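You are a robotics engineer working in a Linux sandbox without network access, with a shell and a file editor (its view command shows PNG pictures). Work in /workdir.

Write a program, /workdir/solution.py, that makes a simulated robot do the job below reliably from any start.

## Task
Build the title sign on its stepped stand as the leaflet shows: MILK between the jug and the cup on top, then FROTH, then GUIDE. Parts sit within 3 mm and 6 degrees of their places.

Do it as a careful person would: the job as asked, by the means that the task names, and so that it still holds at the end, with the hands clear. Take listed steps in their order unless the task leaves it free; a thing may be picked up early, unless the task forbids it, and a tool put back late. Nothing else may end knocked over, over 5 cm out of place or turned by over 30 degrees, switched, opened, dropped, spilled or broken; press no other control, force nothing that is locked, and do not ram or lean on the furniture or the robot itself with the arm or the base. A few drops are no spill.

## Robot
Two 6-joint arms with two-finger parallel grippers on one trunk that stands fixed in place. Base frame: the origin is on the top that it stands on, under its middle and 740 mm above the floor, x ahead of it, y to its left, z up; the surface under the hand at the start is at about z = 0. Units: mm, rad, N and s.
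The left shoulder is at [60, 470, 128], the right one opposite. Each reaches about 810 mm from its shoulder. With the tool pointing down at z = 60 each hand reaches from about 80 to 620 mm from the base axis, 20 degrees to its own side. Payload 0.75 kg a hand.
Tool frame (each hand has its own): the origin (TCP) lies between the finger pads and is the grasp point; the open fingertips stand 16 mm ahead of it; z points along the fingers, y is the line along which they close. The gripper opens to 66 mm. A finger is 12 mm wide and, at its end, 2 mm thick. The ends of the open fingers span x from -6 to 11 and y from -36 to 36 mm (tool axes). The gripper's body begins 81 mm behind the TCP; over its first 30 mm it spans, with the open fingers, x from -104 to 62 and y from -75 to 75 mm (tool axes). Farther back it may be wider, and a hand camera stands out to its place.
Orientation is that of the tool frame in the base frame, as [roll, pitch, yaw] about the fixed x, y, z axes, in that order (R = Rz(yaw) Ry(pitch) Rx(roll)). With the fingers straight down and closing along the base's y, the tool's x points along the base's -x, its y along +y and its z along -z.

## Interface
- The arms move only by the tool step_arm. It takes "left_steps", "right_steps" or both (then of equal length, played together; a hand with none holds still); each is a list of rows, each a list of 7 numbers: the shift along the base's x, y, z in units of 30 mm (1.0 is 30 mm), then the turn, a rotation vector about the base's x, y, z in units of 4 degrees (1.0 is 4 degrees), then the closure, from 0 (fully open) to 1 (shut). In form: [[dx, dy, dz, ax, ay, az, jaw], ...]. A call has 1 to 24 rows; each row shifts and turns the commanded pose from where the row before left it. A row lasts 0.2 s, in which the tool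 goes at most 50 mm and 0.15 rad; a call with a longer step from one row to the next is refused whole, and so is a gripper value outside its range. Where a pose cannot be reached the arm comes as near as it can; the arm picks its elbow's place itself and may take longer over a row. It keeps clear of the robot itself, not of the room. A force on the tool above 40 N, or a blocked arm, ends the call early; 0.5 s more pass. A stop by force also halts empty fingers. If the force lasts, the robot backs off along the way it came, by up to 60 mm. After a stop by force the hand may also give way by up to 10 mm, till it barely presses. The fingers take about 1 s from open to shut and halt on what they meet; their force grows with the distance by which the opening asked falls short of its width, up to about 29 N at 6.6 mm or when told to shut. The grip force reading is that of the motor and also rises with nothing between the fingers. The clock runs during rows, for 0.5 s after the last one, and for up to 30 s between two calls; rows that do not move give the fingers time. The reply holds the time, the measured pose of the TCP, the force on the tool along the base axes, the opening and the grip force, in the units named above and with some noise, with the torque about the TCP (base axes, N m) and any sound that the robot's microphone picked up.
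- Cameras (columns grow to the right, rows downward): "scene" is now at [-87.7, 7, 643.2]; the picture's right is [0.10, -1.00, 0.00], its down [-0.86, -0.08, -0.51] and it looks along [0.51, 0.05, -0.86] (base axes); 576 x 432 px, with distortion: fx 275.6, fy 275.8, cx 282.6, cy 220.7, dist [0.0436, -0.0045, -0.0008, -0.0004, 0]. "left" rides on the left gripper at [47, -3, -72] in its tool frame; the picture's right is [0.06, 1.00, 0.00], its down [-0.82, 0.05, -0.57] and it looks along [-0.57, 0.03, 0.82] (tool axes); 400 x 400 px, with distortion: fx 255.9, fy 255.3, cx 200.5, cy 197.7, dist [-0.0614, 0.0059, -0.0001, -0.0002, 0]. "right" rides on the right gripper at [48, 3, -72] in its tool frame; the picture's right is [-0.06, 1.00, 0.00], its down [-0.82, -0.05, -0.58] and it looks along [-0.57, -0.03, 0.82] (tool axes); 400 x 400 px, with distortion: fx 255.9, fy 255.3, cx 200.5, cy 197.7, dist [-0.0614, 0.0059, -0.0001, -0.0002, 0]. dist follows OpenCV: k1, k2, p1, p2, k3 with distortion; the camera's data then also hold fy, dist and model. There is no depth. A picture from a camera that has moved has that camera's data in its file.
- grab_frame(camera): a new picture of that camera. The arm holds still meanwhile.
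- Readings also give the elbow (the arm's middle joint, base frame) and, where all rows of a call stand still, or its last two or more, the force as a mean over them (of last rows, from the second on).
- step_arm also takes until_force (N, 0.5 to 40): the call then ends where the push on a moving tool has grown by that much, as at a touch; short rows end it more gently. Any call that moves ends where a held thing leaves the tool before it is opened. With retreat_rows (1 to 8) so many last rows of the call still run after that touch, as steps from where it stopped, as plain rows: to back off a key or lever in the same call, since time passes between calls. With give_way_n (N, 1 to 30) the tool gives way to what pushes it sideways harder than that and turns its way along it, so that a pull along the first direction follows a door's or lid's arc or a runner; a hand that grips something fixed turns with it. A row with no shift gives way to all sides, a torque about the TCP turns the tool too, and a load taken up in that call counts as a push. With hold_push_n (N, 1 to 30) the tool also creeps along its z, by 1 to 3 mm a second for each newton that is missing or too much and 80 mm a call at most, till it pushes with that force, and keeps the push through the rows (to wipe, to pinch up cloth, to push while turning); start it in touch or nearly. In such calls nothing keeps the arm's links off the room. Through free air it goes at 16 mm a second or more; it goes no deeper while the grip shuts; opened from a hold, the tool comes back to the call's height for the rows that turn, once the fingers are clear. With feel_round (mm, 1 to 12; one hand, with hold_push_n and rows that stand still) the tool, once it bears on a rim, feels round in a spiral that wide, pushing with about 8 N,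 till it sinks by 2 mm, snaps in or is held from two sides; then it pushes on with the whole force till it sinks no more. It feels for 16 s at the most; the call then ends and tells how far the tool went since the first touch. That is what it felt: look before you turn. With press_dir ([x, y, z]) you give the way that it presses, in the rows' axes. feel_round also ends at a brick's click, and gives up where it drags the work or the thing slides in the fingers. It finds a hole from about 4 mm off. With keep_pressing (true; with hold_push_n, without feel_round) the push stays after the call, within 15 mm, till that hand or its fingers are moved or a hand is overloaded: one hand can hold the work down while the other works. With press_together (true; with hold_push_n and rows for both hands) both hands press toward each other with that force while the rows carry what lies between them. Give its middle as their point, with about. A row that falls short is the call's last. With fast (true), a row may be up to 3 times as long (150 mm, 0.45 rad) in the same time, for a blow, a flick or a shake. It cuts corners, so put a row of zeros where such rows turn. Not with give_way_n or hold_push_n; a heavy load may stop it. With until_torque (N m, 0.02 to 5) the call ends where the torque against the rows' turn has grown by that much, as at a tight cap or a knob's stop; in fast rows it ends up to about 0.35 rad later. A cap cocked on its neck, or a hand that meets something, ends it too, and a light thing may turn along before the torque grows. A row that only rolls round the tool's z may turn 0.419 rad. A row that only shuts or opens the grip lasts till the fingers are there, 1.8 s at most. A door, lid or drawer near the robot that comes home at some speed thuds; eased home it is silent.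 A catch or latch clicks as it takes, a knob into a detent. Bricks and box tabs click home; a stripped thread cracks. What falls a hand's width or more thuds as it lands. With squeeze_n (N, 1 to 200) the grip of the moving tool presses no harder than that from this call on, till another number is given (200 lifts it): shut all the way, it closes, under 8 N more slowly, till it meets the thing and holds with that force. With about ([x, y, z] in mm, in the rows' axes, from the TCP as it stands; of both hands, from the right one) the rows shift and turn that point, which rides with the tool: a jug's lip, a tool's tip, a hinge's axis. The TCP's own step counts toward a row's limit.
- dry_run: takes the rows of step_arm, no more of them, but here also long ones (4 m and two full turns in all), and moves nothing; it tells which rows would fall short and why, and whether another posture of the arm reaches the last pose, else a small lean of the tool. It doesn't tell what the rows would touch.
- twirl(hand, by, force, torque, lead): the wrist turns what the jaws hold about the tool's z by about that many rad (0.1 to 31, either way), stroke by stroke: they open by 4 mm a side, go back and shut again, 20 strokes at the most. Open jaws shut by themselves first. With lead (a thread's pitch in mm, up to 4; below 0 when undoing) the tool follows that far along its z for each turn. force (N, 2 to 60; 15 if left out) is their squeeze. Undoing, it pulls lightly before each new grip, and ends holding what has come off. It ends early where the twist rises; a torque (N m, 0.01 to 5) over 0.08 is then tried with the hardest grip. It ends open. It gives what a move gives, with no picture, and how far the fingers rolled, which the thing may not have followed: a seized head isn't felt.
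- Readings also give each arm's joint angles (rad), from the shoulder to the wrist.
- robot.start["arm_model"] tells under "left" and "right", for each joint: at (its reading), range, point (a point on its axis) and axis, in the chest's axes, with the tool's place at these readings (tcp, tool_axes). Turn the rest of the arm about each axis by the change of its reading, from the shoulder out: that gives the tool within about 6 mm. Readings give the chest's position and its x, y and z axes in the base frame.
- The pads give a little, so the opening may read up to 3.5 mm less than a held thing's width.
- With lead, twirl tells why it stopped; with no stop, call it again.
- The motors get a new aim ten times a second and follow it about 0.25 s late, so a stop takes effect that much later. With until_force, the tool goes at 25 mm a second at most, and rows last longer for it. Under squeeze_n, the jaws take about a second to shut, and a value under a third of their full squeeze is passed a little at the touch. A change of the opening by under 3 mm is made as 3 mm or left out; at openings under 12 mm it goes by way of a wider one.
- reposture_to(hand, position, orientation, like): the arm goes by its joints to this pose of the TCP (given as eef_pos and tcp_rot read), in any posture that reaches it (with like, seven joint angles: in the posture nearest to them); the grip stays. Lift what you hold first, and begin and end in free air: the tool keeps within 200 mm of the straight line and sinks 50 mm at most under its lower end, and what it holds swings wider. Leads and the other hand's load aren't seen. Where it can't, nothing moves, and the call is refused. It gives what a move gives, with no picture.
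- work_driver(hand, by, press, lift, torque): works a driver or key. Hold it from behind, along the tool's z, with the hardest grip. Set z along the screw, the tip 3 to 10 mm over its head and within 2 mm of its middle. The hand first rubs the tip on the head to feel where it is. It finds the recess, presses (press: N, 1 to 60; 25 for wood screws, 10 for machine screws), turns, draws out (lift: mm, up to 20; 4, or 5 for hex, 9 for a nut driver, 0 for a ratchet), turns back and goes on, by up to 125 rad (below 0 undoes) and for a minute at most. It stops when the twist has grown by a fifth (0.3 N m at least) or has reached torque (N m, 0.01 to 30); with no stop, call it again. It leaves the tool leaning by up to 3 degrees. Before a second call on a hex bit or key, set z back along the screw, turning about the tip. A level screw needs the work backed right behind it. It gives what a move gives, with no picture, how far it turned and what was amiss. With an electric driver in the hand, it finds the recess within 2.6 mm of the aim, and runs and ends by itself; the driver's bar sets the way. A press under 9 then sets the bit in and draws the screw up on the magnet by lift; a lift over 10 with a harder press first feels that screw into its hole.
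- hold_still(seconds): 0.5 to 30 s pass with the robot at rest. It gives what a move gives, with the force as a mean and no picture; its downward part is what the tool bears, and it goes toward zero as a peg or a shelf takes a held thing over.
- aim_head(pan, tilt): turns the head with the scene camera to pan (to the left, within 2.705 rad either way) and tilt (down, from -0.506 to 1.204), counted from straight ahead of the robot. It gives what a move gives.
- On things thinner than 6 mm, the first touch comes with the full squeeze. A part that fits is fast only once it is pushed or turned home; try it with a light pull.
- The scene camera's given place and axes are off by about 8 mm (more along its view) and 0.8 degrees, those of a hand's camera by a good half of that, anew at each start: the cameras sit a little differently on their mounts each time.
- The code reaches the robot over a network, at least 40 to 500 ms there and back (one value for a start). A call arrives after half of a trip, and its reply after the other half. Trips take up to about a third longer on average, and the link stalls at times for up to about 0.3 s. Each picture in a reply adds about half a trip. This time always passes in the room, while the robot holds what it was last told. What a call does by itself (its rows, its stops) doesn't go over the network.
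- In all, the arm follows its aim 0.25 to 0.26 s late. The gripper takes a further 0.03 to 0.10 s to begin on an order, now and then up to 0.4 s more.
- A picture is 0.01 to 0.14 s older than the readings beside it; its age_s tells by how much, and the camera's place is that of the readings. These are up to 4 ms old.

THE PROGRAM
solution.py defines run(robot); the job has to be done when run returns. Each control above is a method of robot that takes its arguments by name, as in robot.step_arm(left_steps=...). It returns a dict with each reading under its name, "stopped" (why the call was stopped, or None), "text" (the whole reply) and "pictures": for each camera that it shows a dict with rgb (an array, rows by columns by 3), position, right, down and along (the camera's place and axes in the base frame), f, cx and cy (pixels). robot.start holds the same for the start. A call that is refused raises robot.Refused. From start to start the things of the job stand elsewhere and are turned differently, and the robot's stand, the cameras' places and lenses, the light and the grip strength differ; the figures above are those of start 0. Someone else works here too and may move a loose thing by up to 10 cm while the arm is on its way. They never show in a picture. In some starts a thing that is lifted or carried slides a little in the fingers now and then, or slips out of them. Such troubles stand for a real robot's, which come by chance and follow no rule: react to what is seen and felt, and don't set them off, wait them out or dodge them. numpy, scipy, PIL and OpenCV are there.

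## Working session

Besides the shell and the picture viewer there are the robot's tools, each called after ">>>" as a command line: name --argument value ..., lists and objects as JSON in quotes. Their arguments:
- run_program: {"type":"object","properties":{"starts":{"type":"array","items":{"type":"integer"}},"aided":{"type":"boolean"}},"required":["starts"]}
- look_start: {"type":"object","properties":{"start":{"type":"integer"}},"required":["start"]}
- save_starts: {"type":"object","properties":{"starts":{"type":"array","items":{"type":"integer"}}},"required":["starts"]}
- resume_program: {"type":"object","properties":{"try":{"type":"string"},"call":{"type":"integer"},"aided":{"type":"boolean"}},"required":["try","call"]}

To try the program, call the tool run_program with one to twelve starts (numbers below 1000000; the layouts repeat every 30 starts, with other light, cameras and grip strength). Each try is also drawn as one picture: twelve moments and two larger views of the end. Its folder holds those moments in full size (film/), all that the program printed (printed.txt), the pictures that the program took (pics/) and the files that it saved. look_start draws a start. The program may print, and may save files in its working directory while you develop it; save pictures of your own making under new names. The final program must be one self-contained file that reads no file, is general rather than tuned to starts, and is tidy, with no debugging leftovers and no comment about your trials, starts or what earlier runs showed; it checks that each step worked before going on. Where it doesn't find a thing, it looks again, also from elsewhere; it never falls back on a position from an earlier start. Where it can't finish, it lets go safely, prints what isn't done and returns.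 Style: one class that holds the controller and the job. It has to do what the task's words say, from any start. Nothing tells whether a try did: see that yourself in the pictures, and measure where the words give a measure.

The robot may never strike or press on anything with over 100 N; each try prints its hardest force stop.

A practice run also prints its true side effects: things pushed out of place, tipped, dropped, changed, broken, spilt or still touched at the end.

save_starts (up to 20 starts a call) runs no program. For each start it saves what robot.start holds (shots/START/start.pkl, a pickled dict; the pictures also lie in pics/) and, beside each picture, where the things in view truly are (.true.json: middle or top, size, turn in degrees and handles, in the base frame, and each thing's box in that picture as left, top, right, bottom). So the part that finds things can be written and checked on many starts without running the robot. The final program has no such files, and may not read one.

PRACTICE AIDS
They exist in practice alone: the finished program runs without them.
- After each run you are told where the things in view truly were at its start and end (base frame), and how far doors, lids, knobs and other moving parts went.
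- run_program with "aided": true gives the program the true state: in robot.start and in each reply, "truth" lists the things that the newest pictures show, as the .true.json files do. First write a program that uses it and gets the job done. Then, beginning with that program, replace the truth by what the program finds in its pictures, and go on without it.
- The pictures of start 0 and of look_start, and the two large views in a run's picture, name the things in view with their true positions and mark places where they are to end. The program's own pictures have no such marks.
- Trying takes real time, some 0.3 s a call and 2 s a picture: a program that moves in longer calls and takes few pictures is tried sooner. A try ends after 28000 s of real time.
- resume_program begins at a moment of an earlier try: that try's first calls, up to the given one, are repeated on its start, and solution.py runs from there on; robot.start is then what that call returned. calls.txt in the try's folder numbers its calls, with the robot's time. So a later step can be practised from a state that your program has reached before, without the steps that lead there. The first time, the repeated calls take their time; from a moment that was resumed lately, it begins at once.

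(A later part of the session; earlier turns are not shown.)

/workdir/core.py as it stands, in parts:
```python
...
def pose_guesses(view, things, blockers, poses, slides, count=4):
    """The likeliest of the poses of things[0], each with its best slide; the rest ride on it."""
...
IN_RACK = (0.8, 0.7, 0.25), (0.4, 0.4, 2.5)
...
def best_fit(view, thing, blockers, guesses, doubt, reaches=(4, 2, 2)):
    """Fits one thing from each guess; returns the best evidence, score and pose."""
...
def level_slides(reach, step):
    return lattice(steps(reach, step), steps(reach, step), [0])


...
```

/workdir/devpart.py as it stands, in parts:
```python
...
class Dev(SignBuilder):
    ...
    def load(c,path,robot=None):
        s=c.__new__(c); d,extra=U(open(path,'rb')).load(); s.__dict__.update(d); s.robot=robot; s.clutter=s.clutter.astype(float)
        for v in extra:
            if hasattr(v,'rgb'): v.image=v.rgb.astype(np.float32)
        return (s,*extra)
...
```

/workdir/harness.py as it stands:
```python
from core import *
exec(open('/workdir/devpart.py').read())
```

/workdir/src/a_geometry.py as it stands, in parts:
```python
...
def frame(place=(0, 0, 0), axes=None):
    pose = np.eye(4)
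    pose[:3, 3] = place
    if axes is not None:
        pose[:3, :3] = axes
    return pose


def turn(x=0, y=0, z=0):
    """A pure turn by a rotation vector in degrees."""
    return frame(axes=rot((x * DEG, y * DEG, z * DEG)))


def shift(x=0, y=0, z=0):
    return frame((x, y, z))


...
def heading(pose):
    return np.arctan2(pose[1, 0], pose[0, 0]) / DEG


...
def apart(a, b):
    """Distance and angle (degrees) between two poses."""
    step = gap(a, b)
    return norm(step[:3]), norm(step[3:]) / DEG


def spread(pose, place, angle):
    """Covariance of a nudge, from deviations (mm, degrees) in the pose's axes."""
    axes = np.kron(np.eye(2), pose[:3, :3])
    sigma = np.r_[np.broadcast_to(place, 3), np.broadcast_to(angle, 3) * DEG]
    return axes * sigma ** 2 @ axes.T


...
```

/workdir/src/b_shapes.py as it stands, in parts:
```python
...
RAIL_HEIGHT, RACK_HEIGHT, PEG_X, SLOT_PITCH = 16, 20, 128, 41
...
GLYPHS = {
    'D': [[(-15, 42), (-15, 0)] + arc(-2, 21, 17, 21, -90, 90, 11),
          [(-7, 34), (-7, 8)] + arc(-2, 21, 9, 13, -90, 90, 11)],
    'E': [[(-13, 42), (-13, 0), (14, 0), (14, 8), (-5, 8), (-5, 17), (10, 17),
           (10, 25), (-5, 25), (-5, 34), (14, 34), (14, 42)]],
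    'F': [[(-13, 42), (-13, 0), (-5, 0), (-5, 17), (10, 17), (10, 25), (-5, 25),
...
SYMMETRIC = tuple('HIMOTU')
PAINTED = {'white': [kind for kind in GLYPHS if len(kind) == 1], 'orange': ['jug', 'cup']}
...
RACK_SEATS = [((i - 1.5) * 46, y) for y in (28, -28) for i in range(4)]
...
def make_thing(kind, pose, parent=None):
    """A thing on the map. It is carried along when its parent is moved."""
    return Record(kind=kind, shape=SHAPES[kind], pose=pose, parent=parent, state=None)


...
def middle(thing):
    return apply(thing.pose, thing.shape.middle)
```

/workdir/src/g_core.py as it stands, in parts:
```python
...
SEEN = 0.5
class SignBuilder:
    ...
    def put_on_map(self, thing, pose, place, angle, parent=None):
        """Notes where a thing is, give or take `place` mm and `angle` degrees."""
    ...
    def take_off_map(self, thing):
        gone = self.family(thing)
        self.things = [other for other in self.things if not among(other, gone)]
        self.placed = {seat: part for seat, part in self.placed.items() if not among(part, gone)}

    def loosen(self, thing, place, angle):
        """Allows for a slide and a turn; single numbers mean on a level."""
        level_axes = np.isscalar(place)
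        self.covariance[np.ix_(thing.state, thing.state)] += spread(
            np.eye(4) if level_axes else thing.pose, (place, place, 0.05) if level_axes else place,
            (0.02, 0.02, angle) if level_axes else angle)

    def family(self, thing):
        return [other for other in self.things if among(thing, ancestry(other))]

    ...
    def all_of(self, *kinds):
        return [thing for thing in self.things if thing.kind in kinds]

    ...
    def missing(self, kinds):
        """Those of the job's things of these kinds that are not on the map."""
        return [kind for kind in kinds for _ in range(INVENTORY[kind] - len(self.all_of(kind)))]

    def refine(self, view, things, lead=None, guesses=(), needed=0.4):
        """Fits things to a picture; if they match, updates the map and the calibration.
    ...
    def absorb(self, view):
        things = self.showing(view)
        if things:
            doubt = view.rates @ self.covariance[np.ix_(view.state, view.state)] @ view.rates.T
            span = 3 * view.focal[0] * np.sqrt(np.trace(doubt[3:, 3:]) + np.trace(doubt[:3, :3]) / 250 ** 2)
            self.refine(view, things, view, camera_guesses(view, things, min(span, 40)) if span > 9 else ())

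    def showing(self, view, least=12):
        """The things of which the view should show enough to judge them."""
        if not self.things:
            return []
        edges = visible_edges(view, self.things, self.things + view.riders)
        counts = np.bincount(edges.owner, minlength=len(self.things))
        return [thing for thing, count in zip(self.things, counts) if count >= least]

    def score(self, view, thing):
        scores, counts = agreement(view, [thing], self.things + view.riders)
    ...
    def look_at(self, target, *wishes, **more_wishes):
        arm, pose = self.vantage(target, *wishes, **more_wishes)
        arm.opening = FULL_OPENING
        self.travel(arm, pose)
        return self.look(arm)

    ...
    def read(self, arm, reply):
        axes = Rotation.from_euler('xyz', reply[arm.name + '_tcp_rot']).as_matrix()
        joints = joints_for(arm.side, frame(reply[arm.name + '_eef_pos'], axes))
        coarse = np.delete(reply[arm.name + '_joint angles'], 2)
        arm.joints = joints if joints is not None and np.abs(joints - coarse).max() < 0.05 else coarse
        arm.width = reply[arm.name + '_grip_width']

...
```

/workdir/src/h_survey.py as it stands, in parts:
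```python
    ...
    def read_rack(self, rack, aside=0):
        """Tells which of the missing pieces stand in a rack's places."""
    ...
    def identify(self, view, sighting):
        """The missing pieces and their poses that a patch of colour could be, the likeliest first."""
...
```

```bash
cd /workdir && cat src/h_survey.py; cat devpart.py; cat main_survey.py; cat build.sh
```

```text
    # ------------------------------------------------------------ surveying

    def locate(self, view, kind):
        """Looks for a stand, rack or rail in a head view; returns the best match and its score."""
        paint, *size = FOOTPRINTS[kind]
        mask = paint_masks(view)[paint] & ~silhouettes(view, self.things)
        doubt, best = spread(np.eye(4), (8, 8, 0.3), (0.05, 0.05, 3)), (0.0, None)
        for pose in footprint_matches(view, mask, *size, 12):
            if not within_reach(pose[:3, 3]):
                continue
            results = []
            for rival in ('rail5', 'rail6') if paint == 'tan' else (kind,):
                thing = make_thing(rival, pose)
                guesses = pose_guesses(view, [thing], self.things, [pose @ turn(z=a) for a in steps(9, 1.5)],
                                       level_slides(40, 2.5), 3)
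                results.append(best_fit(view, thing, self.things, guesses, doubt)[1:] + (rival,))
            score, pose, winner = max(results, key=lambda result: result[0])
            if winner == kind and score > best[0]:
                best = score, pose
            if best[0] > 0.6:
                break
        return best

    def locate_leaflet(self, view):
        leaflet = make_thing('leaflet', level(*self.stand.pose[:2, 3] + (140, 0), 0, -90))
        guesses = pose_guesses(view, [leaflet], self.things, [leaflet.pose @ turn(z=a) for a in steps(16, 2)],
                               level_slides(130, 5))
        return best_fit(view, leaflet, self.things, guesses, spread(np.eye(4), (10, 10, 3), (0.05, 0.05, 3)))[1:]

    def update_fixtures(self, view):
        """Adds the large things that a head view shows, and follows those that were moved."""
        for thing in self.showing(view, 60):
            if thing.kind in FOOTPRINTS and thing.parent is None and self.score(view, thing) < 0.33:
                everything = self.things
                self.things = [t for t in everything if not among(thing, ancestry(t))]
                score, pose = self.locate(view, thing.kind)
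                self.things = everything
                if score > SEEN:
                    pose = min((pose, pose @ turn(z=180)), key=lambda p: apart(p, thing.pose)[1])
                    self.put_on_map(thing, pose, 10, 3)
                    self.absorb(view)
                elif is_rail(thing):
                    self.take_off_map(thing)
        for kind in self.missing(('stand', 'leaflet', 'rail6', 'rail5', 'rack')):
            if kind != 'stand' and self.missing(['stand']):
                break
            score, pose = self.locate_leaflet(view) if kind == 'leaflet' else self.locate(view, kind)
            if score > SEEN:
                self.put_on_map(make_thing(kind, pose), pose, (25, 25, 2 if kind == 'leaflet' else 0.1),
                                (0.03, 0.03, 3))
                self.absorb(view)

    def head_survey(self, aims=HEAD_AIMS):
        """Looks over the table with the head, the arms out of the way."""
        self.park(*self.arms)
        views = []
        for aim in aims:
            views.append(self.head_view(*aim))
            self.update_fixtures(views[-1])
        if self.missing(['stand']):
            raise Setback('the stand is not in sight')
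        self.update_clutter(views)
        return views

    def update_clutter(self, views):
        heights = []
        for view in views:
            known = silhouettes(view, self.things, 5) | (view.mask > 0)
            heights.append(clutter_heights(view, known))
        self.clutter = np.max(heights, 0)
        self.clutter[norm(lattice(GRID_X, GRID_Y), axis=1).reshape(self.clutter.shape) < 70] = 0

    def calibrate(self, arm):
        """Looks at the stand from two sides, which tells how the arm's readings are off."""
        for aside in (-25, -80, -55):
            view = self.look_at(apply(self.stand.pose, (-50 * arm.side, -10, 60)), 250,
                                heading(self.stand.pose) + 90 + aside * arm.side, 55, [arm])
            if aside != -25 and self.score(view, self.stand) > SEEN:
                return
        raise Setback('the %s hand cannot make out the stand' % arm.name)

    def read_rack(self, rack, aside=0):
        """Tells which of the missing pieces stand in a rack's places."""
        view = self.look_at(middle(rack) + (0, 0, 25), 200, heading(rack.pose) + 90 + aside)
        if not self.confirm(view, rack):
            return
        kinds = self.missing(GLYPHS)
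        seats = [rack.pose @ shift(x, y, RACK_HEIGHT) for x, y in RACK_SEATS]
        seats = [seat for seat in seats if all(apart(seat, t.pose)[0] > 15 for t in self.things)]
        evidence, fits = np.zeros((len(seats), len(kinds))), {}
        for (i, seat), kind in product(enumerate(seats), set(kinds)):
            turns = (0,) if kind in SYMMETRIC else (0, 180)
            fits[i, kind] = best_fit(view, make_thing(kind, seat), self.things,
                                     [seat @ turn(z=yaw) for yaw in turns], spread(seat, *IN_RACK))
            evidence[i, [k == kind for k in kinds]] = max(fits[i, kind][0], 0)
        for i, k in zip(*linear_sum_assignment(evidence, maximize=True)):
            _, score, pose = fits[i, kinds[k]]
            if score > SEEN and evidence[i, k] > 0.85 * evidence[i].max():
                self.put_on_map(make_thing(kinds[k], pose), pose, *IN_RACK, rack)
        self.absorb(view)

    def identify(self, view, sighting):
        """The missing pieces and their poses that a patch of colour could be, the likeliest first."""
        found = []
        for kind in set(self.missing(PAINTED[sighting.paint])):
            piece = make_thing(kind, np.eye(4))
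            for guess in resting_guesses(view, piece, self.things, sighting.pixel, 0):
                found.append(best_fit(view, piece, self.things, [guess], LOOSE) + (kind,))
        return sorted(found, key=lambda result: -result[0])

    def inspect(self, lead):
        """Has a close look at a sighting, from two sides; maps the piece if it is one."""
        views, found, place, azimuth = [], [], lead.place, None
        for _ in range(2):
            views.append(self.look_at(place, 160, azimuth, either_side=True))
            near = [s for s in sightings(views[-1], self.things)
                    if s.paint == lead.paint and norm(s.place - place) < 90]
            if not near:
                break
            sighting = max(near, key=lambda s: s.merit - norm(s.place - place) / 60)
            found += self.identify(views[-1], sighting)[:5]
            if not found or found[0][1] < 0.35:
                break
            place, azimuth = apply(found[0][2], (0, 0, 20)), heading(found[0][2]) + 90
            sight = unit(place - views[-1].pose[:3, 3])
            if found[0][1] > 0.72 and abs(sight @ found[0][2][:3, 1]) > 0.45:
                break
        best = Record(evidence=0)
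        for _, _, pose, kind in found:
            results = [best_fit(view, make_thing(kind, pose), self.things, [pose], LOOSE) for view in views]
            evidence = sum(max(result[0], -10) for result in results)
            if evidence > best.evidence and max(result[1] for result in results) > SEEN + 0.05:
                best = Record(evidence=evidence, kind=kind, pose=max(results, key=lambda r: r[1])[2])
        if best.evidence:
            self.put_on_map(make_thing(best.kind, best.pose), best.pose, 3, 4)
            self.absorb(views[-1])
        return views

    def find_pieces(self, hints=()):
        """Maps the missing pieces: in the racks, where the head sees them, or behind things."""
        for aside in (0, 20):
            for rack in self.all_of('rack'):
                if len(self.missing(PAINTED['white'])) > aside / 20:
                    self.read_rack(rack, aside)
        views, leads, tried = self.head_survey(), list(hints), []
        unseen = np.array([p for p in lattice(GRID_X[::6], GRID_Y[::6], [25])
                           if within_reach(p) and abs(p[1]) < 560 and clearance(p[None], self.things) > 5])
        unseen = unseen[cell_values(self.clutter, unseen) < 60]
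        for _ in range(30):
            if not self.missing(GLYPHS):
                break
            for view in views:
                leads += sightings(view, self.things)
                in_view = in_sight(view, *project(view, unseen), 15)
                unseen = unseen[~in_view | hidden(view.pose[:3, 3], unseen, self.things)]
            leads = [lead for lead in leads if self.missing(PAINTED[lead.paint])
                     and all(norm(lead.place - old.place) > 35 or lead.paint != old.paint for old in tried)
                     and all(norm((lead.place - middle(t))[:2]) > 25 for t in self.all_of(*PAINTED[lead.paint]))]
            leads.sort(key=lambda lead: norm(lead.place - middle(self.stand)) / 500 - lead.merit)
            views = []
            try:
                if leads and (leads[0].merit - norm(leads[0].place - middle(self.stand)) / 500 > 0.7
                              or not len(unseen)):
                    tried.append(leads[0])
                    views = self.inspect(leads[0])
                elif len(unseen):
                    crowd = (norm(unseen[:, None] - unseen, axis=2) < 90).sum(1).clip(0, 12)
                    spot = unseen[(norm(unseen - middle(self.stand), axis=1) - 15 * crowd).argmin()]
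                    unseen = unseen[norm(unseen - spot, axis=1) > 30]
                    views = [self.look_at(spot, 230, slope=65)]
                else:
                    break
            except Setback as setback:
                print('While searching:', setback)
        if tried:
            self.head_survey()


# ======================= development only
import os, json, pickle, time, io, sys, traceback
np.set_printoptions(precision=2,suppress=True,linewidth=220)
def draw(view,things,scale=2,blockers=None):
    im=cv2.resize(view.rgb[:,:,::-1].copy(),None,fx=scale,fy=scale,interpolation=cv2.INTER_CUBIC)
    if things:
        e=visible_edges(view,things,blockers or things)
        for p,o in zip(e.pixels,e.owner):
            cv2.circle(im,tuple(int(x) for x in np.round(((p+.5)*scale-.5)*4)),3,(255,0,255) if things[o].parent is view else (0,0,255),-1,cv2.LINE_AA,2)
    return np.ascontiguousarray(im[::-1,::-1]) if view.size[0]==400 else im
def grid(ims,cols,out='/workdir/tmp/a.png'):
    ims=list(ims)
    while len(ims)%cols: ims.append(ims[0]*0)
    cv2.imwrite(out,np.vstack([np.hstack(ims[i:i+cols]) for i in range(0,len(ims),cols)]))
class P(pickle.Pickler):
    def persistent_id(s,o):
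        if type(o) is Record:
            for k,v in SHAPES.items():
                if v is o: return ('shape',k)
            if hasattr(o,'facing'):
                for k,v in GRIPS.items():
                    for i,g in enumerate(v):
                        if g is o: return ('grip',k,i)
class U(pickle.Unpickler):
    def persistent_load(s,p): return SHAPES[p[1]] if p[0]=='shape' else GRIPS[p[1]][p[2]]
def fmt(T): return '(%.0f %.0f %.0f y%.0f t%.0f)'%(*T[:3,3],heading(T),np.arccos(np.clip(T[2,2],-1,1))/DEG)
def g6(a,b): g=gap(inv(b)@a,np.eye(4)); return np.r_[g[:3],g[3:]/DEG].round(1)
class Link:
    def __init__(s,robot): s.r=robot; s.start=robot.start; s.Refused=robot.Refused; s.calls=0; s.time=0
    def __getattr__(s,name):
        def call(**k):
            s.calls+=1; r=getattr(s.r,name)(**k); s.time=r.get('time',s.time)
            if r.get('stopped'): LOG('STOP call',s.calls,r['stopped'][:150])
            return r
        return call
def LOG(*a):
    with open('log.txt','a') as f: print(*a,file=f)
class Dev(SignBuilder):
    n=0; pending=None
    def dump(s,name,*extra):
        d={k:v for k,v in s.__dict__.items() if k not in('robot','pending')}; d['clutter']=s.clutter.astype(np.uint16)
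        keep=[(v,v.image,v.edge_maps) for v in list(extra)+[a.held.parent for a in s.arms if a.held and a.held.parent] if hasattr(v,'image')]
        for v,_,_ in keep: v.image=v.edge_maps=None
        with open(name+'.pkl','wb') as f: P(f).dump((d,extra))
        for v,a,b in keep: v.image=a; v.edge_maps=b
    @classmethod
    def load(c,path,robot=None):
        s=c.__new__(c); d,extra=U(open(path,'rb')).load(); s.__dict__.update(d); s.robot=robot; s.clutter=s.clutter.astype(float)
        for v in extra:
            if hasattr(v,'rgb'): v.image=v.rgb.astype(np.float32)
        return (s,*extra)
    def save(s,view,name=''):
        im=draw(view,s.things+view.riders); cv2.putText(im,'%d %s'%(view.n,name),(5,24),0,.8,(0,255,255),2)
        cv2.imwrite('d%03d.jpg'%view.n,im,[1,85])
    def snap(s,arm):
        v=super().snap(arm); v.n=s.n; s.n+=1; s.dump('v%03d'%v.n,v); return v
    def absorb(s,v):
        first=not hasattr(v,'p0')
        if not hasattr(v,'n'): v.n=s.n; s.n+=1; s.dump('v%03d'%v.n,v)
        if first: v.p0=v.pose
        super().absorb(v); th=s.showing(v); name=[f.name for f in traceback.extract_stack() if f.name not in('absorb','look','look_at','head_view')][-1]
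        if th:
            sc,c=agreement(v,th,s.things+v.riders)
            if first or v.arm: LOG('  view',v.n,v.arm.name[0] if v.arm else 'h',name,'c%d t%.0f'%(s.robot.calls,s.robot.time),'sc %.2f'%(sc@c/c.sum()),g6(v.pose,v.p0),'low:',*['%s %.2f/%d'%(t.kind,a,b) for t,a,b in zip(th,sc,c) if a<.5 and b>25])
        v.name=name; s.save(v,name)
    def track_held(s,v):
        h=v.arm.hold; sc=super().track_held(v); LOG('     held %.2f'%sc,g6(v.arm.hold,h)); s.save(v,getattr(v,'name','')); return sc
    def confirm(s,v,t):
        a=s.score(v,t); r=super().confirm(v,t); LOG('     confirm',t.kind,'%.2f -> %.2f'%(a,s.score(v,t))); s.save(v,'confirm '+t.kind); return r
    def identify(s,v,g):
        r=super().identify(v,g); LOG('     identify',*['%s %.0f %.2f %s;'%(k,e,sc,fmt(p)) for e,sc,p,k in r[:4]]); return r
    def inspect(s,lead):
        LOG(' inspect',lead.paint,lead.place.round(),'%.1f'%lead.merit); return super().inspect(lead)
    def put_on_map(s,t,pose,*a,**k):
        if t.state is None: LOG('     + %s %s'%(t.kind,fmt(pose)))
        return super().put_on_map(t,pose,*a,**k)
def run(robot):
    s=Dev(Link(robot))
    try:
        s.head_survey()
        for arm in s.arms: s.calibrate(arm)
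        s.find_pieces(); s.dump('survey')
        print('missing',s.missing(INVENTORY),'t',s.robot.time,'views',s.n,'cpu',time.process_time())
        print(*[t.kind+fmt(t.pose) for t in s.things if t.kind in GLYPHS and t.parent is None])
        for r in s.all_of('rack'): print(''.join(next((t.kind for t in s.things if apart(t.pose,r.pose@shift(*q,20))[0]<9),'_') for q in RACK_SEATS))
    except Exception: LOG(traceback.format_exc()); print(traceback.format_exc()[-600:])
#!/bin/bash
# core.py = the real program; solution.py = core + dev hooks + main ($1)
cd /workdir && cat src/[a-z]_*.py > core.py
if [ -n "$1" ]; then cat core.py devpart.py $1 > solution.py; fi
```

```bash
cd /workdir && cat exp_insert.py; cat ds.py; cat runs/015_start24/log.txt | cut -c1-220
```

```text
import sys; sys.path.insert(0,'/workdir')
from harness import *
class X(Dev):
    def look(s,arm,name='',big=False):
        v=s.snap(arm); p=v.pose; th=s.showing(v)
        if big: sc=s.refine(v,th,(8,5,3,2),v,camera_guesses(v,th,36))
        else: sc=s.refine(v,th)
        g=gap(v.pose,p); msg='look %d %s %s sc %.2f dcam %s'%(s.n,arm.name[0],name,sc,np.r_[g[:3],g[3:]/DEG])
        if arm.held:
            h0=arm.hold; sc=s.track_held(v); g=gap(inv(h0)@arm.hold,np.eye(4)); print('   held %.2f'%sc,np.r_[g[:3],g[3:]/DEG])
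        s.save(v,name); return v
    def rel(s,arm,T,name):
        g=gap(inv(T)@s.tool(arm)@arm.hold,np.eye(4)); print('  ',name,np.r_[g[:3],g[3:]/DEG],'w',arm.width,s.stopped or '')
    def settle(s,arm,pose,point=FINGERTIP,tolerance=.8,tries=6):
        out=[]
        for _ in range(tries+1):
            miss=apply(s.tool(arm),point)-apply(pose,point); out.append(miss.round(1))
            if np.linalg.norm(miss*(1,1,.5))<tolerance and apart(s.tool(arm),pose)[1]<1 or _==tries: break
            s.glide(arm,[pose])
        print('   settle',*out)
    def pick(s,arm,t,grip):
        arm.opening=grip.width+16; arm.grip=grip
        s.travel(arm,shift(z=38)@t.pose@grip.pose); v=s.look(arm,'pre '+t.kind); print('   score',s.score(v,t))
        T=t.pose@grip.pose
        s.glide(arm,[shift(z=18)@T]); s.settle(arm,shift(z=18)@T,tolerance=2)
        s.glide(arm,[T]); s.settle(arm,T,tolerance=1.2,tries=3)
        s.set_jaws(arm,0)
        hold=inv(s.tool(arm))@t.pose; ideal=inv(grip.pose); g=gap(hold,ideal); print('   closed w',arm.width,np.r_[g[:3],g[3:]/DEG])
        arm.hold=nudge(ideal,g*(1,0,1,0,1,0)); arm.held=t; s.take_off_map(t)
        s.glide(arm,[shift(z=16)@s.tool(arm),shift(z=40)@T],free=True); s.look(arm,'lifted')
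    def release(s,arm,T,parent):
        t=arm.held; s.set_jaws(arm,arm.grip.width+8); arm.held=None
        s.put_on_map(t,T,(.5,.5,.5),(.4,.4,1.5 if not is_rail(t) else .2),parent)
        s.glide(arm,[shift(z=40)@s.tool(arm)]); arm.opening=50; s.set_jaws(arm,50); v=s.look(arm,'after'); g=gap(inv(T)@t.pose,np.eye(4)); print('   after score',s.score(v,t),np.r_[g[:3],g[3:]/DEG])
    def rail(s,t,row):
        y,z=STEP_SEATS[row]; T=s.stand.pose@shift(0,y,z); c,(arm,grip,T)=s.plan(t,[T,T@turn(z=180)]); L=inv(s.stand.pose)@T
        print('RAIL',row,arm.name,grip.pose[:3,3],c)
        for a in s.arms:
            if a is not arm: s.park(a)
        s.pick(arm,t,grip)
        roll=turn(x=4*np.sign(L[0,0])*(row>0))
        at=lambda h:s.stand.pose@L@shift(z=h)@roll@inv(arm.hold)
        s.travel(arm,at(36)); s.look(arm,'over'); s.glide(arm,[at(20)]); s.look(arm,'near'); s.settle(arm,at(19))
        T=s.stand.pose@L; s.rel(arm,T,'hover')
        s.glide(arm,[at(11)],6,False); s.rel(arm,T,'11')
        s.glide(arm,[at(4)],6,False); s.rel(arm,T,'4'); s.look(arm,'down')
        s.release(arm,s.stand.pose@L,s.stand); return t,L[0,0]>0
    def piece(s,t,rail,i,mode,off=(0,0)):
        r,fw=rail; L=turn(z=0 if fw else 180)@shift(slot_x(i,int(r.kind[-1])),0,16); c,p=s.plan(t,[r.pose@L])
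        if not p: print('skip',t.kind); return
        arm,grip,T=p; print('PIECE',t.kind,mode,off,arm.name,apply(grip.pose,FINGERTIP),grip.facing,np.arccos(-grip.pose[2,2])/DEG)
        for a in s.arms:
            if a is not arm and abs(s.tool(a)[1,3])<400: s.park(a)
        s.pick(arm,t,grip)
        f=grip.facing; corner=np.array([9*f,-4,-TAB])
        def at(x,y,h,tilt=0): return r.pose@L@shift(f*x+off[0],-y+off[1],h+TAB)@frame(corner)@turn(x=tilt,y=f*tilt)@frame(-corner)@inv(arm.hold)
        tab=lambda:apply(arm.hold,(0,0,-TAB))
        if mode=='tilt':
            s.travel(arm,at(-1.5,-1.5,25,5)); s.look(arm,'over'); s.glide(arm,[at(-1.5,-1.5,5,5)]); s.look(arm,'near'); s.settle(arm,at(-1.5,-1.5,4,5),tab()); T=r.pose@L; s.rel(arm,T,'hover')
            for name,P in(('touch',[at(-1.5,-1.5,-3,5)]),('slide',[at(2.5,2.5,-4,5)]),('sink',[at(2,2,-8,3)]),('seat',[at(0,0,-13,0)])):
                s.glide(arm,P,3,False); s.rel(arm,T,name)
        else:
            s.travel(arm,at(0,0,25)); s.look(arm,'over'); s.glide(arm,[at(0,0,5)]); s.look(arm,'near'); s.settle(arm,at(0,0,4),tab(),.5,8); T=r.pose@L; s.rel(arm,T,'hover')
            s.glide(arm,[at(0,0,-4)],3,False); s.rel(arm,T,'touch')
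            if (inv(T)@s.tool(arm)@arm.hold)[2,3]>TAB-2:
                if mode=='feel':
                    rep=s.robot.step_arm(**{arm.name+'_steps':[[0,0,0,0,0,0,1.]]*4},hold_push_n=5,feel_round=3,press_dir=[0,0,-1]); print(rep['stopped'],rep['text'][:400])
                    s.read(arm,rep); arm.command=arm.joints+arm.sag; arm.aim=arm.joints; s.rel(arm,T,'felt')
                else:
                    for k in range(2):
                        s.glide(arm,[at(a*np.cos(b),a*np.sin(b),-5) for a,b in zip(np.linspace(1+2*k,3+2*k,24),np.arange(24)*np.pi/4)],3,False); s.rel(arm,T,'wiggle')
                        if (inv(T)@s.tool(arm)@arm.hold)[2,3]<TAB-2: break
            if mode!='feel': s.glide(arm,[at(0,0,-13)],3,False); s.rel(arm,T,'seat')
        s.look(arm,'down'); s.rel(arm,T,'seen')
        s.release(arm,r.pose@L,r)
import sys,cv2,numpy as np,glob
from harness import grid
run=glob.glob('/workdir/runs/'+sys.argv[1])[0]; sz=int(sys.argv[3])
grid([cv2.resize(cv2.imread(f'{run}/d{int(i):03d}.jpg'),(sz,sz),interpolation=cv2.INTER_AREA) for i in sys.argv[4:]],int(sys.argv[2]))
     + stand (256 52 0 y-95 t0)
     + leaflet (378 52 4 y-92 t0)
     + rail6 (-28 227 -0 y-86 t0)
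     + rail5 (35 -209 -0 y-117 t0)
     + rail5 (113 118 0 y-96 t0)
     + rack (255 -212 0 y-92 t0)
     + rack (301 359 -0 y-63 t0)
  view 1 h head_survey c6 t15 sc 0.77 [-3.8 -0.1  0.6 -0.   0.   0.2] low:
  view 2 h head_survey c8 t18 sc 0.81 [-0.7  0.1 -0.   0.   0.  -0.1] low:
  view 3 l calibrate c10 t23 sc 0.75 [-7.   1.7  2.4 -3.1 -0.3 -0.2] low:
  view 4 l calibrate c12 t27 sc 0.74 [-0.6 -0.7  0.3  0.5  0.3 -0.1] low:
  view 5 r calibrate c15 t37 sc 0.59 [-7.7  3.9 -3.9  3.7  2.5  1.2] low: rack 0.41/165
  view 6 r calibrate c17 t41 sc 0.62 [-0.4 -0.8 -0.5 -0.   0.1  0.1] low: rack 0.49/132
  view 7 r read_rack c19 t45 sc 0.49 [-0.3  0.2  0.1  0.  -0.3 -0.2] low: leaflet 0.34/169
     confirm rack 0.52 -> 0.53
     + L (285 -140 20 y-92 t0)
     + M (284 -186 20 y-92 t0)
     + O (282 -232 20 y-93 t0)
     + T (229 -138 20 y-92 t0)
     + U (228 -184 20 y-92 t0)
  view 7 r read_rack c19 t45 sc 0.70 [-0.   0.2  0.2  0.  -0.4 -0.2] low: leaflet 0.34/168
  view 8 l read_rack c22 t55 sc 0.39 [ 0.5  0.5  0.  -0.3  0.   0.1] low: leaflet 0.05/39 rack 0.41/478
     confirm rack 0.41 -> 0.41
  view 9 r read_rack c25 t62 sc 0.68 [-0.3 -0.1  0.2  0.  -0.  -0.1] low: leaflet 0.37/196
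     confirm rack 0.70 -> 0.70
  view 9 r read_rack c25 t62 sc 0.68 [-0.3 -0.1  0.2  0.  -0.  -0.1] low: leaflet 0.37/196
  view 10 l read_rack c28 t71 sc 0.28 [-0.  0. -0. -0.  0.  0.] low: rack 0.29/407
     confirm rack 0.29 -> 0.29
  view 11 h head_survey c31 t77 sc 0.79 [-0.   0.1  0.2  0.  -0.  -0. ] low:
  view 12 h head_survey c33 t80 sc 0.78 [ 0.1  0.1  0.1 -0.  -0.   0. ] low:
  view 13 h head_survey c35 t82 sc 0.81 [ 0.2 -0.3  0.2  0.   0.1 -0.1] low:
 inspect orange [ 385. -187.   25.] 3.0
  view 14 r inspect c37 t88 sc 0.38 [-1.3 -0.   1.4  0.1 -0.  -0.3] low: leaflet 0.20/207
     identify cup 46 0.64 (382 -187 11 y-127 t0); cup 46 0.64 (382 -187 11 y-127 t0); cup 17 0.49 (389 -177 11 y53 t0); cup 3 0.43 (418 -136 6 y139 t90);
  view 15 r inspect c39 t95 sc 0.54 [-0.1 -0.8 -1.  -0.2 -0.  -0. ] low: leaflet 0.12/179
     identify cup 25 0.50 (382 -186 11 y-127 t0); cup 23 0.50 (382 -186 11 y-128 t0); cup 19 0.48 (382 -186 11 y-129 t0); jug -10 0.12 (377 -125 6 y119 t90);
     + cup (382 -187 11 y-127 t0)
  view 15 r inspect c39 t95 sc 0.54 [-0.1 -1.1 -1.  -0.2 -0.   0. ] low: leaflet 0.12/169
 inspect orange [ 382. -290.   25.] 3.0
  view 16 r inspect c41 t100 sc 0.58 [ 0.  -0.3 -0.2 -0.1  0.  -0. ] low: leaflet 0.23/139 rack 0.50/126
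     identify jug 73 0.71 (377 -285 11 y-8 t0); jug 73 0.71 (377 -285 11 y-8 t0); jug -9 0.35 (376 -286 11 y-17 t0); jug -26 0.25 (370 -288 11 y131 t0);
  view 17 r inspect c43 t104 sc 0.54 [ 0.  -0.4 -0.1 -0.2 -0.1 -0. ] low: leaflet 0.34/175
     identify jug 65 0.68 (377 -285 11 y-7 t0); jug 65 0.68 (377 -285 11 y-7 t0); jug -11 0.28 (388 -287 11 y80 t0); jug -12 0.29 (389 -277 11 y-99 t0);
     + jug (377 -285 11 y-8 t0)
  view 17 r inspect c43 t104 sc 0.58 [ 0.2 -0.5 -0.1 -0.3 -0.1 -0.1] low: leaflet 0.37/175
 inspect white [ 282. -359.   25.] 1.9
  view 18 r inspect c45 t108 sc 0.55 [-0.4  0.  -0.4 -0.   0.1 -0. ] low: leaflet 0.45/259 M 0.40/92
     identify R 86 0.76 (292 -340 6 y3 t90); R 85 0.76 (292 -340 6 y3 t90); K 43 0.56 (292 -340 6 y3 t90); K 43 0.56 (292 -340 6 y3 t90);
     + R (292 -340 6 y3 t90)
  view 18 r inspect c45 t108 sc 0.59 [-0.6  0.1 -0.5 -0.   0.1 -0. ] low: leaflet 0.45/259 M 0.41/94
 inspect white [389. 334.  25.] 1.6
  view 19 l inspect c48 t122 sc 0.16 [ 0. -0. -0.  0.  0. -0.] low: leaflet 0.18/201 rack 0.11/142
 inspect white [367. 379.  25.] 1.7
  view 20 l inspect c50 t125 sc 0.28 [ 0.1 -1.1 -0.1  0.2 -0.1  0.1] low: leaflet 0.50/143 rack 0.13/203
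     identify G 3 0.43 (313 419 11 y-28 t0); E 2 0.40 (313 419 11 y-28 t0); D 2 0.39 (313 419 11 y152 t0); G 1 0.37 (313 419 11 y152 t0);
  view 21 l inspect c52 t133 sc 0.65 [ 1.5  0.3 -0.3 -0.1  0.  -0.2] low: rack 0.43/422
 inspect white [345. 424.  25.] 1.7
  view 22 l inspect c54 t135 sc 0.61 [ 0.2 -0.   0.  -0.1  0.  -0.1] low: rack 0.39/367
     identify F -12 0.00 (443 429 11 y-60 t0); G -12 0.00 (443 429 11 y-60 t0); E -13 0.00 (443 429 11 y-60 t0); D -13 0.00 (443 429 11 y120 t0);
 inspect white [264. 454.  25.] 1.7
  view 23 l inspect c56 t142 sc 0.66 [ 0.2  0.4 -0.   0.1  0.  -0.1] low: rack 0.46/389
 inspect white [323. 466.  25.] 1.7
  view 24 l inspect c58 t144 sc 0.62 [-0.   0.4  0.1  0.   0.1 -0. ] low: rack 0.39/328
     identify D -6 0.00 (417 478 11 y120 t0); G -6 0.00 (417 478 11 y-60 t0); E -7 0.00 (417 478 11 y-60 t0); F -7 0.00 (417 478 11 y-60 t0);
 inspect white [412. 189.  25.] 1.1
  view 25 l inspect c61 t157 sc 0.32 [-0.1 -0.3 -0.  -0.  -0.1 -0. ] low: stand 0.00/74 leaflet 0.41/127
  view 26 l find_pieces c63 t162 sc 0.29 [ 0.1 -0.1 -0.3 -0.   0.   0. ] low: stand 0.02/346 leaflet 0.49/272
  view 27 r find_pieces c66 t171 sc 0.13 [ 0.  0.  0. -0. -0.  0.] low: leaflet 0.13/106
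  view 28 r find_pieces c68 t174 sc 0.06 [ 0.  0.  0.  0.  0. -0.] low: leaflet 0.06/105
  view 29 l find_pieces c72 t187 sc 0.94 [ 0.2 -0.1  0.1  0.1  0.1 -0.1] low:
  view 30 l find_pieces c74 t193 sc 0.01 [ 0.  0.  0. -0.  0. -0.] low: leaflet 0.01/102
  view 31 h head_survey c77 t199 sc 0.66 [ 0.2  0.2  0.   0.  -0.   0. ] low: stand 0.11/280
  view 32 h head_survey c79 t202 sc 0.77 [-0.1  0.2 -0.  -0.  -0.   0. ] low:
  view 33 h head_survey c81 t205 sc 0.80 [ 0.3 -0.1  0.2  0.   0.  -0. ] low:
```

```bash
cd /workdir && cat runs/015_start10/log.txt | cut -c1-220; python3 -c "
import cv2,numpy as np
ims=[cv2.resize(cv2.imread(p),(640,640)) for p in ['runs/015_start24/d008.jpg','runs/015_start24/d010.jpg','runs/015_start10/d009.jpg']]
cv2.imwrite('tmp/a.png',np.hstack(ims))"
```

```text
     + stand (290 13 -0 y-93 t0)
     + leaflet (432 12 4 y-90 t0)
     + rail6 (181 62 -0 y-94 t0)
     + rail5 (123 105 0 y-89 t0)
     + rail5 (101 -288 0 y-19 t0)
     + rack (336 -259 0 y-97 t0)
     + rack (292 319 0 y-80 t0)
  view 3 l calibrate c10 t24 sc 0.70 [ 4.5  2.2 -2.6  2.1 -0.8 -1.1] low: rack 0.50/70
  view 4 l calibrate c12 t28 sc 0.74 [-0.3 -1.4 -0.3  0.3 -0.2 -0.3] low:
  view 5 r calibrate c15 t36 sc 0.57 [-2.1 -1.5 -0.9 -2.  -1.8 -4.3] low: leaflet 0.49/204 rack 0.48/192
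  view 6 r calibrate c17 t40 sc 0.62 [-0.3 -1.  -0.1  0.  -0.  -0. ] low: stand 0.48/560 rack 0.39/164
  view 7 r calibrate c19 t43 sc 0.62 [ 0.  -0.5  0.2 -0.1  0.   0. ] low: rack 0.45/106
  view 8 r read_rack c21 t47 sc 0.48 [-1.1 -0.3  0.  -0.1 -0.  -0.2] low: leaflet 0.35/175
     confirm rack 0.50 -> 0.50
     + L (374 -195 20 y-96 t0)
     + M (369 -240 20 y-96 t0)
     + O (364 -286 20 y-97 t0)
     + T (318 -188 20 y-96 t0)
     + U (313 -234 20 y-97 t0)
  view 8 r read_rack c21 t47 sc 0.71 [-1.5 -0.6 -0.  -0.1  0.  -0.2] low: leaflet 0.35/175
  view 9 l read_rack c24 t56 sc 0.15 [0. 0. 0. 0. 0. 0.] low: leaflet 0.13/152 rack 0.15/483
     confirm rack 0.15 -> 0.15
  view 10 r read_rack c27 t62 sc 0.71 [-0.1  0.2  0.1 -0.1 -0.  -0. ] low: leaflet 0.39/185
     confirm rack 0.66 -> 0.66
  view 10 r read_rack c27 t62 sc 0.71 [-0.1  0.2  0.1 -0.1 -0.  -0. ] low: leaflet 0.38/186
  view 11 l read_rack c30 t70 sc 0.13 [ 0. -0.  0.  0.  0. -0.] low: rack 0.13/422
     confirm rack 0.13 -> 0.13
  view 12 h head_survey c33 t76 sc 0.78 [ 3.2 -0.2 -1.   0.  -0.1  0. ] low:
  view 13 h head_survey c35 t78 sc 0.77 [ 1.9 -1.6 -0.6 -0.  -0.1  0. ] low:
  view 14 h head_survey c37 t82 sc 0.80 [ 0.   0.1 -0.2  0.  -0.   0. ] low:
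 inspect orange [  97. -109.   25.] 2.9
  view 15 r inspect c39 t87 sc 0.78 [-0.1 -0.6 -0.1  0.2  0.2  0.1] low:
     identify jug 58 0.66 (95 -107 11 y52 t0); jug 58 0.66 (95 -106 11 y52 t0); jug 4 0.41 (96 -106 11 y48 t0); cup -16 0.24 (104 -94 11 y84 t0);
  view 16 r inspect c41 t91 sc 0.89 [-0.2 -0.1 -0.3  0.1 -0.1  0.1] low:
     identify jug 67 0.69 (95 -107 11 y52 t0); jug 67 0.69 (95 -107 11 y52 t0); jug 21 0.49 (95 -106 11 y48 t0); cup -11 0.27 (97 -91 11 y132 t0);
     + jug (95 -107 11 y52 t0)
  view 16 r inspect c41 t91 sc 0.80 [-0.2 -0.2 -0.1  0.1 -0.1  0. ] low:
 inspect orange [ 522. -250.   25.] 2.6
  view 17 r inspect c43 t98 sc 0.05 [ 0. -0.  0. -0.  0. -0.] low: leaflet 0.04/203 rack 0.07/56
     identify cup 33 0.63 (517 -241 11 y-103 t0); cup 32 0.63 (517 -241 11 y-103 t0); cup 8 0.45 (519 -229 11 y77 t0); cup 7 0.44 (520 -229 11 y71 t0);
  view 18 r inspect c45 t101 sc 0.05 [ 0.  0. -0.  0. -0.  0.] low: leaflet 0.05/168
     identify cup 21 0.52 (517 -242 11 y-103 t0); cup 20 0.51 (517 -242 11 y-103 t0); cup -18 0.20 (542 -203 6 y20 t90); cup -20 0.14 (515 -225 11 y20 t0);
     + cup (516 -241 11 y-103 t0)
  view 18 r inspect c45 t101 sc 0.28 [ 0.4 -0.1  0.3  0.   0.1 -0. ] low: leaflet 0.05/168
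 inspect white [ 137. -123.   25.] 1.8
  view 19 r inspect c47 t106 sc 0.75 [-0.  -0.3 -0.1  0.   0.1  0.1] low:
     identify G -12 0.14 (83 -72 6 y-169 t90); G -14 0.11 (78 -67 6 y10 t90); G -14 0.08 (85 -71 6 y179 t90); F -14 0.31 (95 -106 11 y-128 t0);
 inspect white [  64. -125.   25.] 1.7
  view 20 r inspect c49 t114 sc 0.76 [ 0.2 -0.1  0.2  0.   0.1  0. ] low:
 inspect white [364. 268.  25.] 1.6
  view 21 l inspect c52 t122 sc 0.20 [ 0.  0.  0. -0.  0.  0.] low: leaflet 0.21/219 rack 0.16/132
     identify D 4 0.42 (333 304 11 y-11 t0); E 3 0.40 (331 305 11 y-11 t0); G 1 0.39 (334 304 11 y-11 t0); G -2 0.35 (325 300 11 y163 t0);
  view 22 l inspect c54 t130 sc 0.55 [ 1.1  0.1  2.4 -0.  -0.2 -0.4] low: leaflet 0.47/121 rack 0.26/322
 inspect white [ 432. -440.   25.] 2.0
     identify R 60 0.66 (422 -430 11 y110 t0); R 59 0.66 (422 -430 11 y110 t0); R 59 0.66 (422 -430 11 y111 t0); F 13 0.45 (423 -432 11 y110 t0);
  view 24 r inspect c59 t145 sc 0.72 [-0.7  0.7  0.4 -0.1 -0.2 -0.1] low:
     identify R 63 0.68 (423 -431 11 y111 t0); R 63 0.69 (423 -431 11 y110 t0); R 63 0.68 (423 -431 11 y111 t0); F 16 0.47 (424 -433 11 y111 t0);
     + R (423 -431 11 y111 t0)
  view 24 r inspect c59 t145 sc 0.72 [-0.7  0.6  0.7 -0.1 -0.1 -0.1] low:
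 inspect white [355. 316.  25.] 1.7
  view 25 l inspect c62 t155 sc 0.23 [-0.  0.  0.  0.  0. -0.] low: leaflet 0.27/214 rack 0.16/182
     identify G 10 0.49 (322 310 11 y-48 t0); D 6 0.44 (321 311 11 y132 t0); F 5 0.42 (321 312 11 y132 t0); E 4 0.42 (322 310 11 y-48 t0);
  view 26 l inspect c64 t163 sc 0.15 [ 0. -0.  0. -0.  0. -0.] low: rack 0.15/338
     identify G 7 0.46 (330 315 11 y47 t0); D 5 0.45 (325 327 11 y-133 t0); D 4 0.43 (327 312 11 y-133 t0); D 2 0.40 (330 315 11 y47 t0);
 inspect white [213. -41.  25.] 1.2
  view 27 l inspect c66 t171 sc 0.76 [ 0.6 -0.4 -0.1  0.  -0.1  0.1] low:
 inspect white [346. 364.  25.] 1.6
  view 28 l inspect c68 t176 sc 0.11 [-0. -0. -0. -0. -0.  0.] low: rack 0.11/159
 inspect white [225. 296.  25.] 1.5
  view 29 l inspect c70 t178 sc 0.45 [-0.4  0.2  0.3 -0.1 -0.1  0. ] low: rack 0.45/367
 inspect white [334. 414.  25.] 1.7
  view 30 l inspect c72 t180 sc 0.07 [-0.  0.  0.  0. -0.  0.] low: rack 0.07/77
     identify G 11 0.48 (305 409 11 y77 t0); D 7 0.44 (305 409 11 y77 t0); D 3 0.41 (305 409 11 y-103 t0); H 1 0.40 (308 419 11 y77 t0);
  view 31 l inspect c74 t189 sc 0.18 [ 0. -0. -0.  0. -0.  0.] low: rack 0.18/220
     identify G 7 0.47 (287 408 11 y152 t0); E 7 0.45 (287 408 11 y152 t0); D 6 0.45 (287 409 11 y152 t0); G 6 0.46 (254 399 11 y166 t0);
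 inspect white [154. -44.  25.] 1.0
  view 32 l find_pieces c77 t203 sc 0.02 [0. 0. 0. 0. 0. 0.] low: leaflet 0.02/116
  view 33 r find_pieces c80 t210 sc 0.60 [-0.5 -0.2 -0.4  0.   0.1  0. ] low: leaflet 0.33/326
  view 34 r find_pieces c82 t217 sc 0.85 [ 0.4  0.   0.2 -0.   0.1  0.1] low:
 inspect white [  -5. -280.   25.] 1.6
  view 35 r inspect c84 t219 sc 0.86 [ 0.2 -0.  -0.5 -0.1  0.   0.2] low:
     identify I -4 0.30 (21 -270 6 y-109 t90); I -7 0.23 (21 -270 6 y71 t90); G -10 0.23 (18 -269 6 y70 t90); H -10 0.27 (-10 -254 6 y-109 t90);
 inspect white [   2. -230.   25.] 1.7
  view 36 r inspect c86 t224 sc 0.89 [-0.2  0.1 -0.1 -0.  -0.  -0. ] low:
     identify G -11 0.22 (15 -260 6 y-120 t90); K -13 0.25 (13 -266 6 y-148 t90); I -14 0.16 (9 -256 6 y60 t90); I -14 0.15 (9 -256 6 y-119 t90);
  view 37 h head_survey c90 t239 sc 0.77 [ 0.2  0.1 -0.7  0.  -0.   0. ] low: cup 0.49/29
  view 38 h head_survey c92 t241 sc 0.76 [ 1.  -0.7 -0.5 -0.  -0.   0. ] low: cup 0.46/34
  view 39 h head_survey c94 t244 sc 0.79 [-0.2  0.   0.   0.   0.  -0. ] low: cup 0.40/31
```

View /workdir/tmp/a.png

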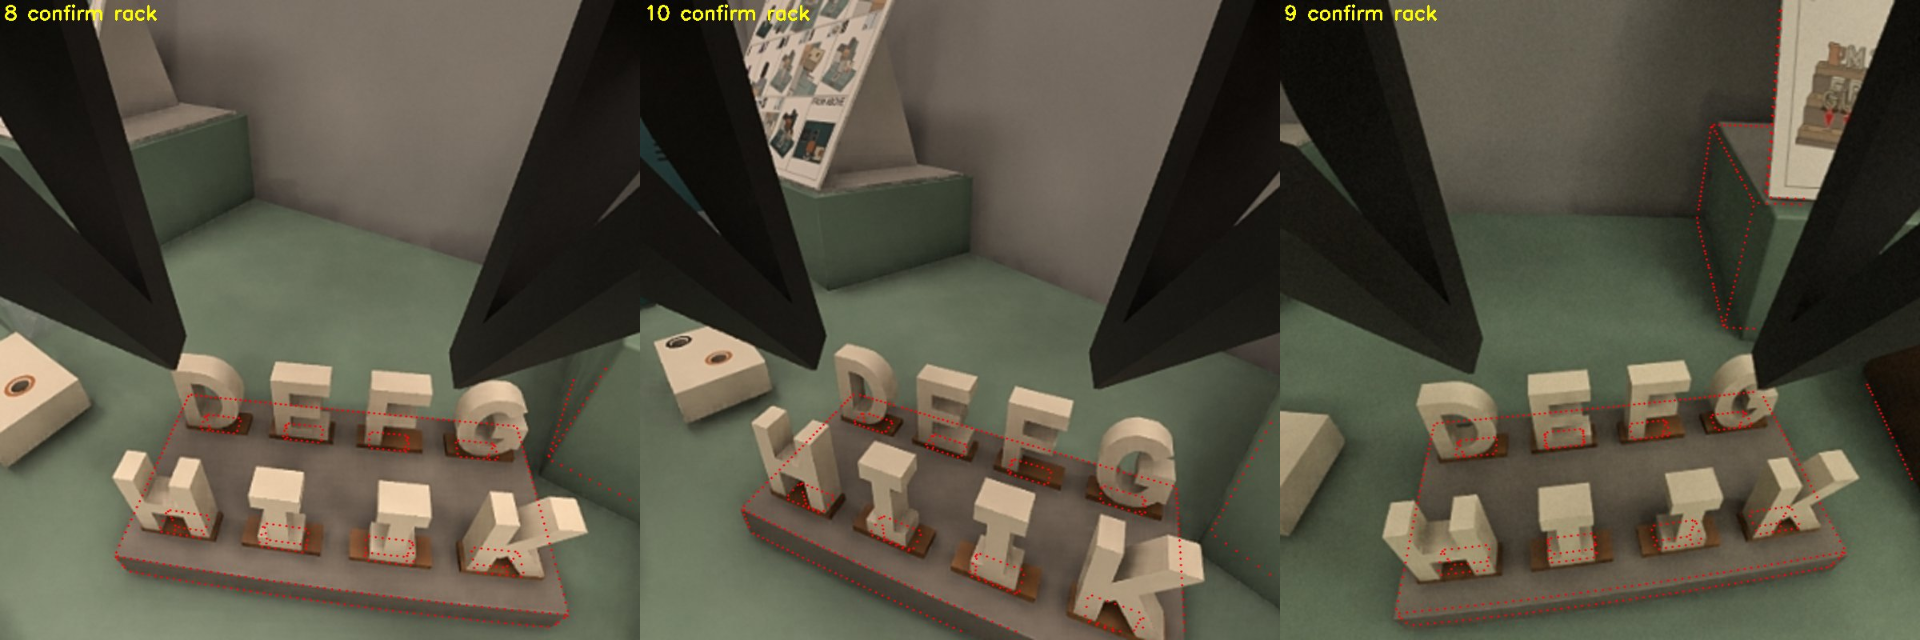

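```bash
cd /workdir && python3 - <<'EOF'
import re
p='src/h_survey.py'; s=open(p).read()
a=s.index("    def read_rack("); b=s.index("    def identify(")
s=s[:a]+'''    def read_rack(self, view, rack):
        """Tells which of the missing pieces stand in a rack's free places."""
        kinds = self.missing(GLYPHS)
        seats = [rack.pose @ shift(x, y, RACK_HEIGHT) for x, y in RACK_SEATS]
        seats = [seat for seat in seats if all(apart(seat, t.pose)[0] > 15 for t in self.things)]
        evidence, fits, slides, found = np.zeros((len(seats), len(kinds))), {}, [], []
        for (i, seat), kind in product(enumerate(seats), set(kinds)):
            piece, turns = make_thing(kind, seat), (0,) if kind in SYMMETRIC else (0, 180)
            guesses = pose_guesses(view, [piece], self.things, [seat @ turn(z=yaw) for yaw in turns],
                                   level_slides(10, 1))
            fits[i, kind] = best_fit(view, piece, self.things, guesses, spread(seat, *IN_RACK))
            evidence[i, [k == kind for k in kinds]] = max(fits[i, kind][0], 0)
        for i, k in zip(*linear_sum_assignment(evidence, maximize=True)):
            _, score, pose = fits[i, kinds[k]]
            if score > SEEN and evidence[i, k] > 0.85 * evidence[i].max():
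                seat = seats[i] @ turn(z=180 * (apart(pose, seats[i])[1] > 90))
                found.append(self.put_on_map(make_thing(kinds[k], seat), seat, *IN_RACK, rack))
                slides.append((pose - seat)[:3, 3])
        if found:
            self.loosen(rack, 2, 1)
            self.refine(view, self.showing(view), rack, [frame(np.median(slides, 0)) @ rack.pose])
        for piece in found:
            if self.score(view, piece) < SEEN - 0.05:
                self.take_off_map(piece)

'''+s[b:]
s=s.replace('''                if len(self.missing(PAINTED['white'])) > aside / 20:
                    self.read_rack(rack, aside)
''','''                if len(self.missing(PAINTED['white'])) > aside / 20:
                    self.read_rack(self.look_at(middle(rack) + (0, 0, 25), 200,
                                                heading(rack.pose) + 90 + aside), rack)
''')
open(p,'w').write(s)
p='src/g_core.py'; s=open(p).read()
s=s.replace('''        return [thing for thing, count in zip(self.things, counts) if count >= least]
''','''        return [thing for thing, count in zip(self.things, counts)
                if count >= least and (view.arm is None or thing.kind != 'leaflet')]
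''')
open(p,'w').write(s)
EOF
cat harness.py; ./build.sh; cat > t21.py <<'EOF'
from harness import *
import types
os.chdir('/workdir/tmp')
for run,n in (('015_start24',7),('015_start24',8),('015_start24',10),('015_start10',8),('015_start10',9),('015_start10',11)):
    s,v=Dev.load('/workdir/runs/%s/v%03d.pkl'%(run,n),types.SimpleNamespace(calls=0,time=0))
    s.absorb(v); t0=time.time()
    rack=min(s.all_of('rack'),key=lambda r:norm(r.pose[:3,3]-v.pose[:3,3]))
    s.read_rack(v,rack)
    print(run,n,''.join(next((t.kind for t in s.things if apart(t.pose,rack.pose@shift(*q,20))[0]<9),'_') for q in RACK_SEATS),['%.2f'%s.score(v,t) for t in s.family(rack)],'%.1fs'%(time.time()-t0))
EOF
python3 t21.py
```

```text
from core import *
exec(open('/workdir/devpart.py').read())
015_start24 7 LMO_TU__ ['0.69', '0.76', '0.76', '0.72', '0.77', '0.73'] 2.6s
015_start24 8 DEFGHIIK ['0.64', '0.79', '0.84', '0.84', '0.72', '0.83', '0.77', '0.77', '0.82'] 2.0s
015_start24 10 DEFGHIIK ['0.56', '0.80', '0.80', '0.86', '0.76', '0.84', '0.84', '0.81', '0.78'] 2.1s
015_start10 8 LMO_TU__ ['0.65', '0.78', '0.75', '0.75', '0.84', '0.77'] 2.4s
015_start10 9 DEFGHIIK ['0.56', '0.81', '0.82', '0.78', '0.70', '0.78', '0.72', '0.70', '0.76'] 2.0s
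015_start10 11 DEFGHIIK ['0.46', '0.76', '0.77', '0.82', '0.70', '0.82', '0.78', '0.76', '0.74'] 2.0s
```

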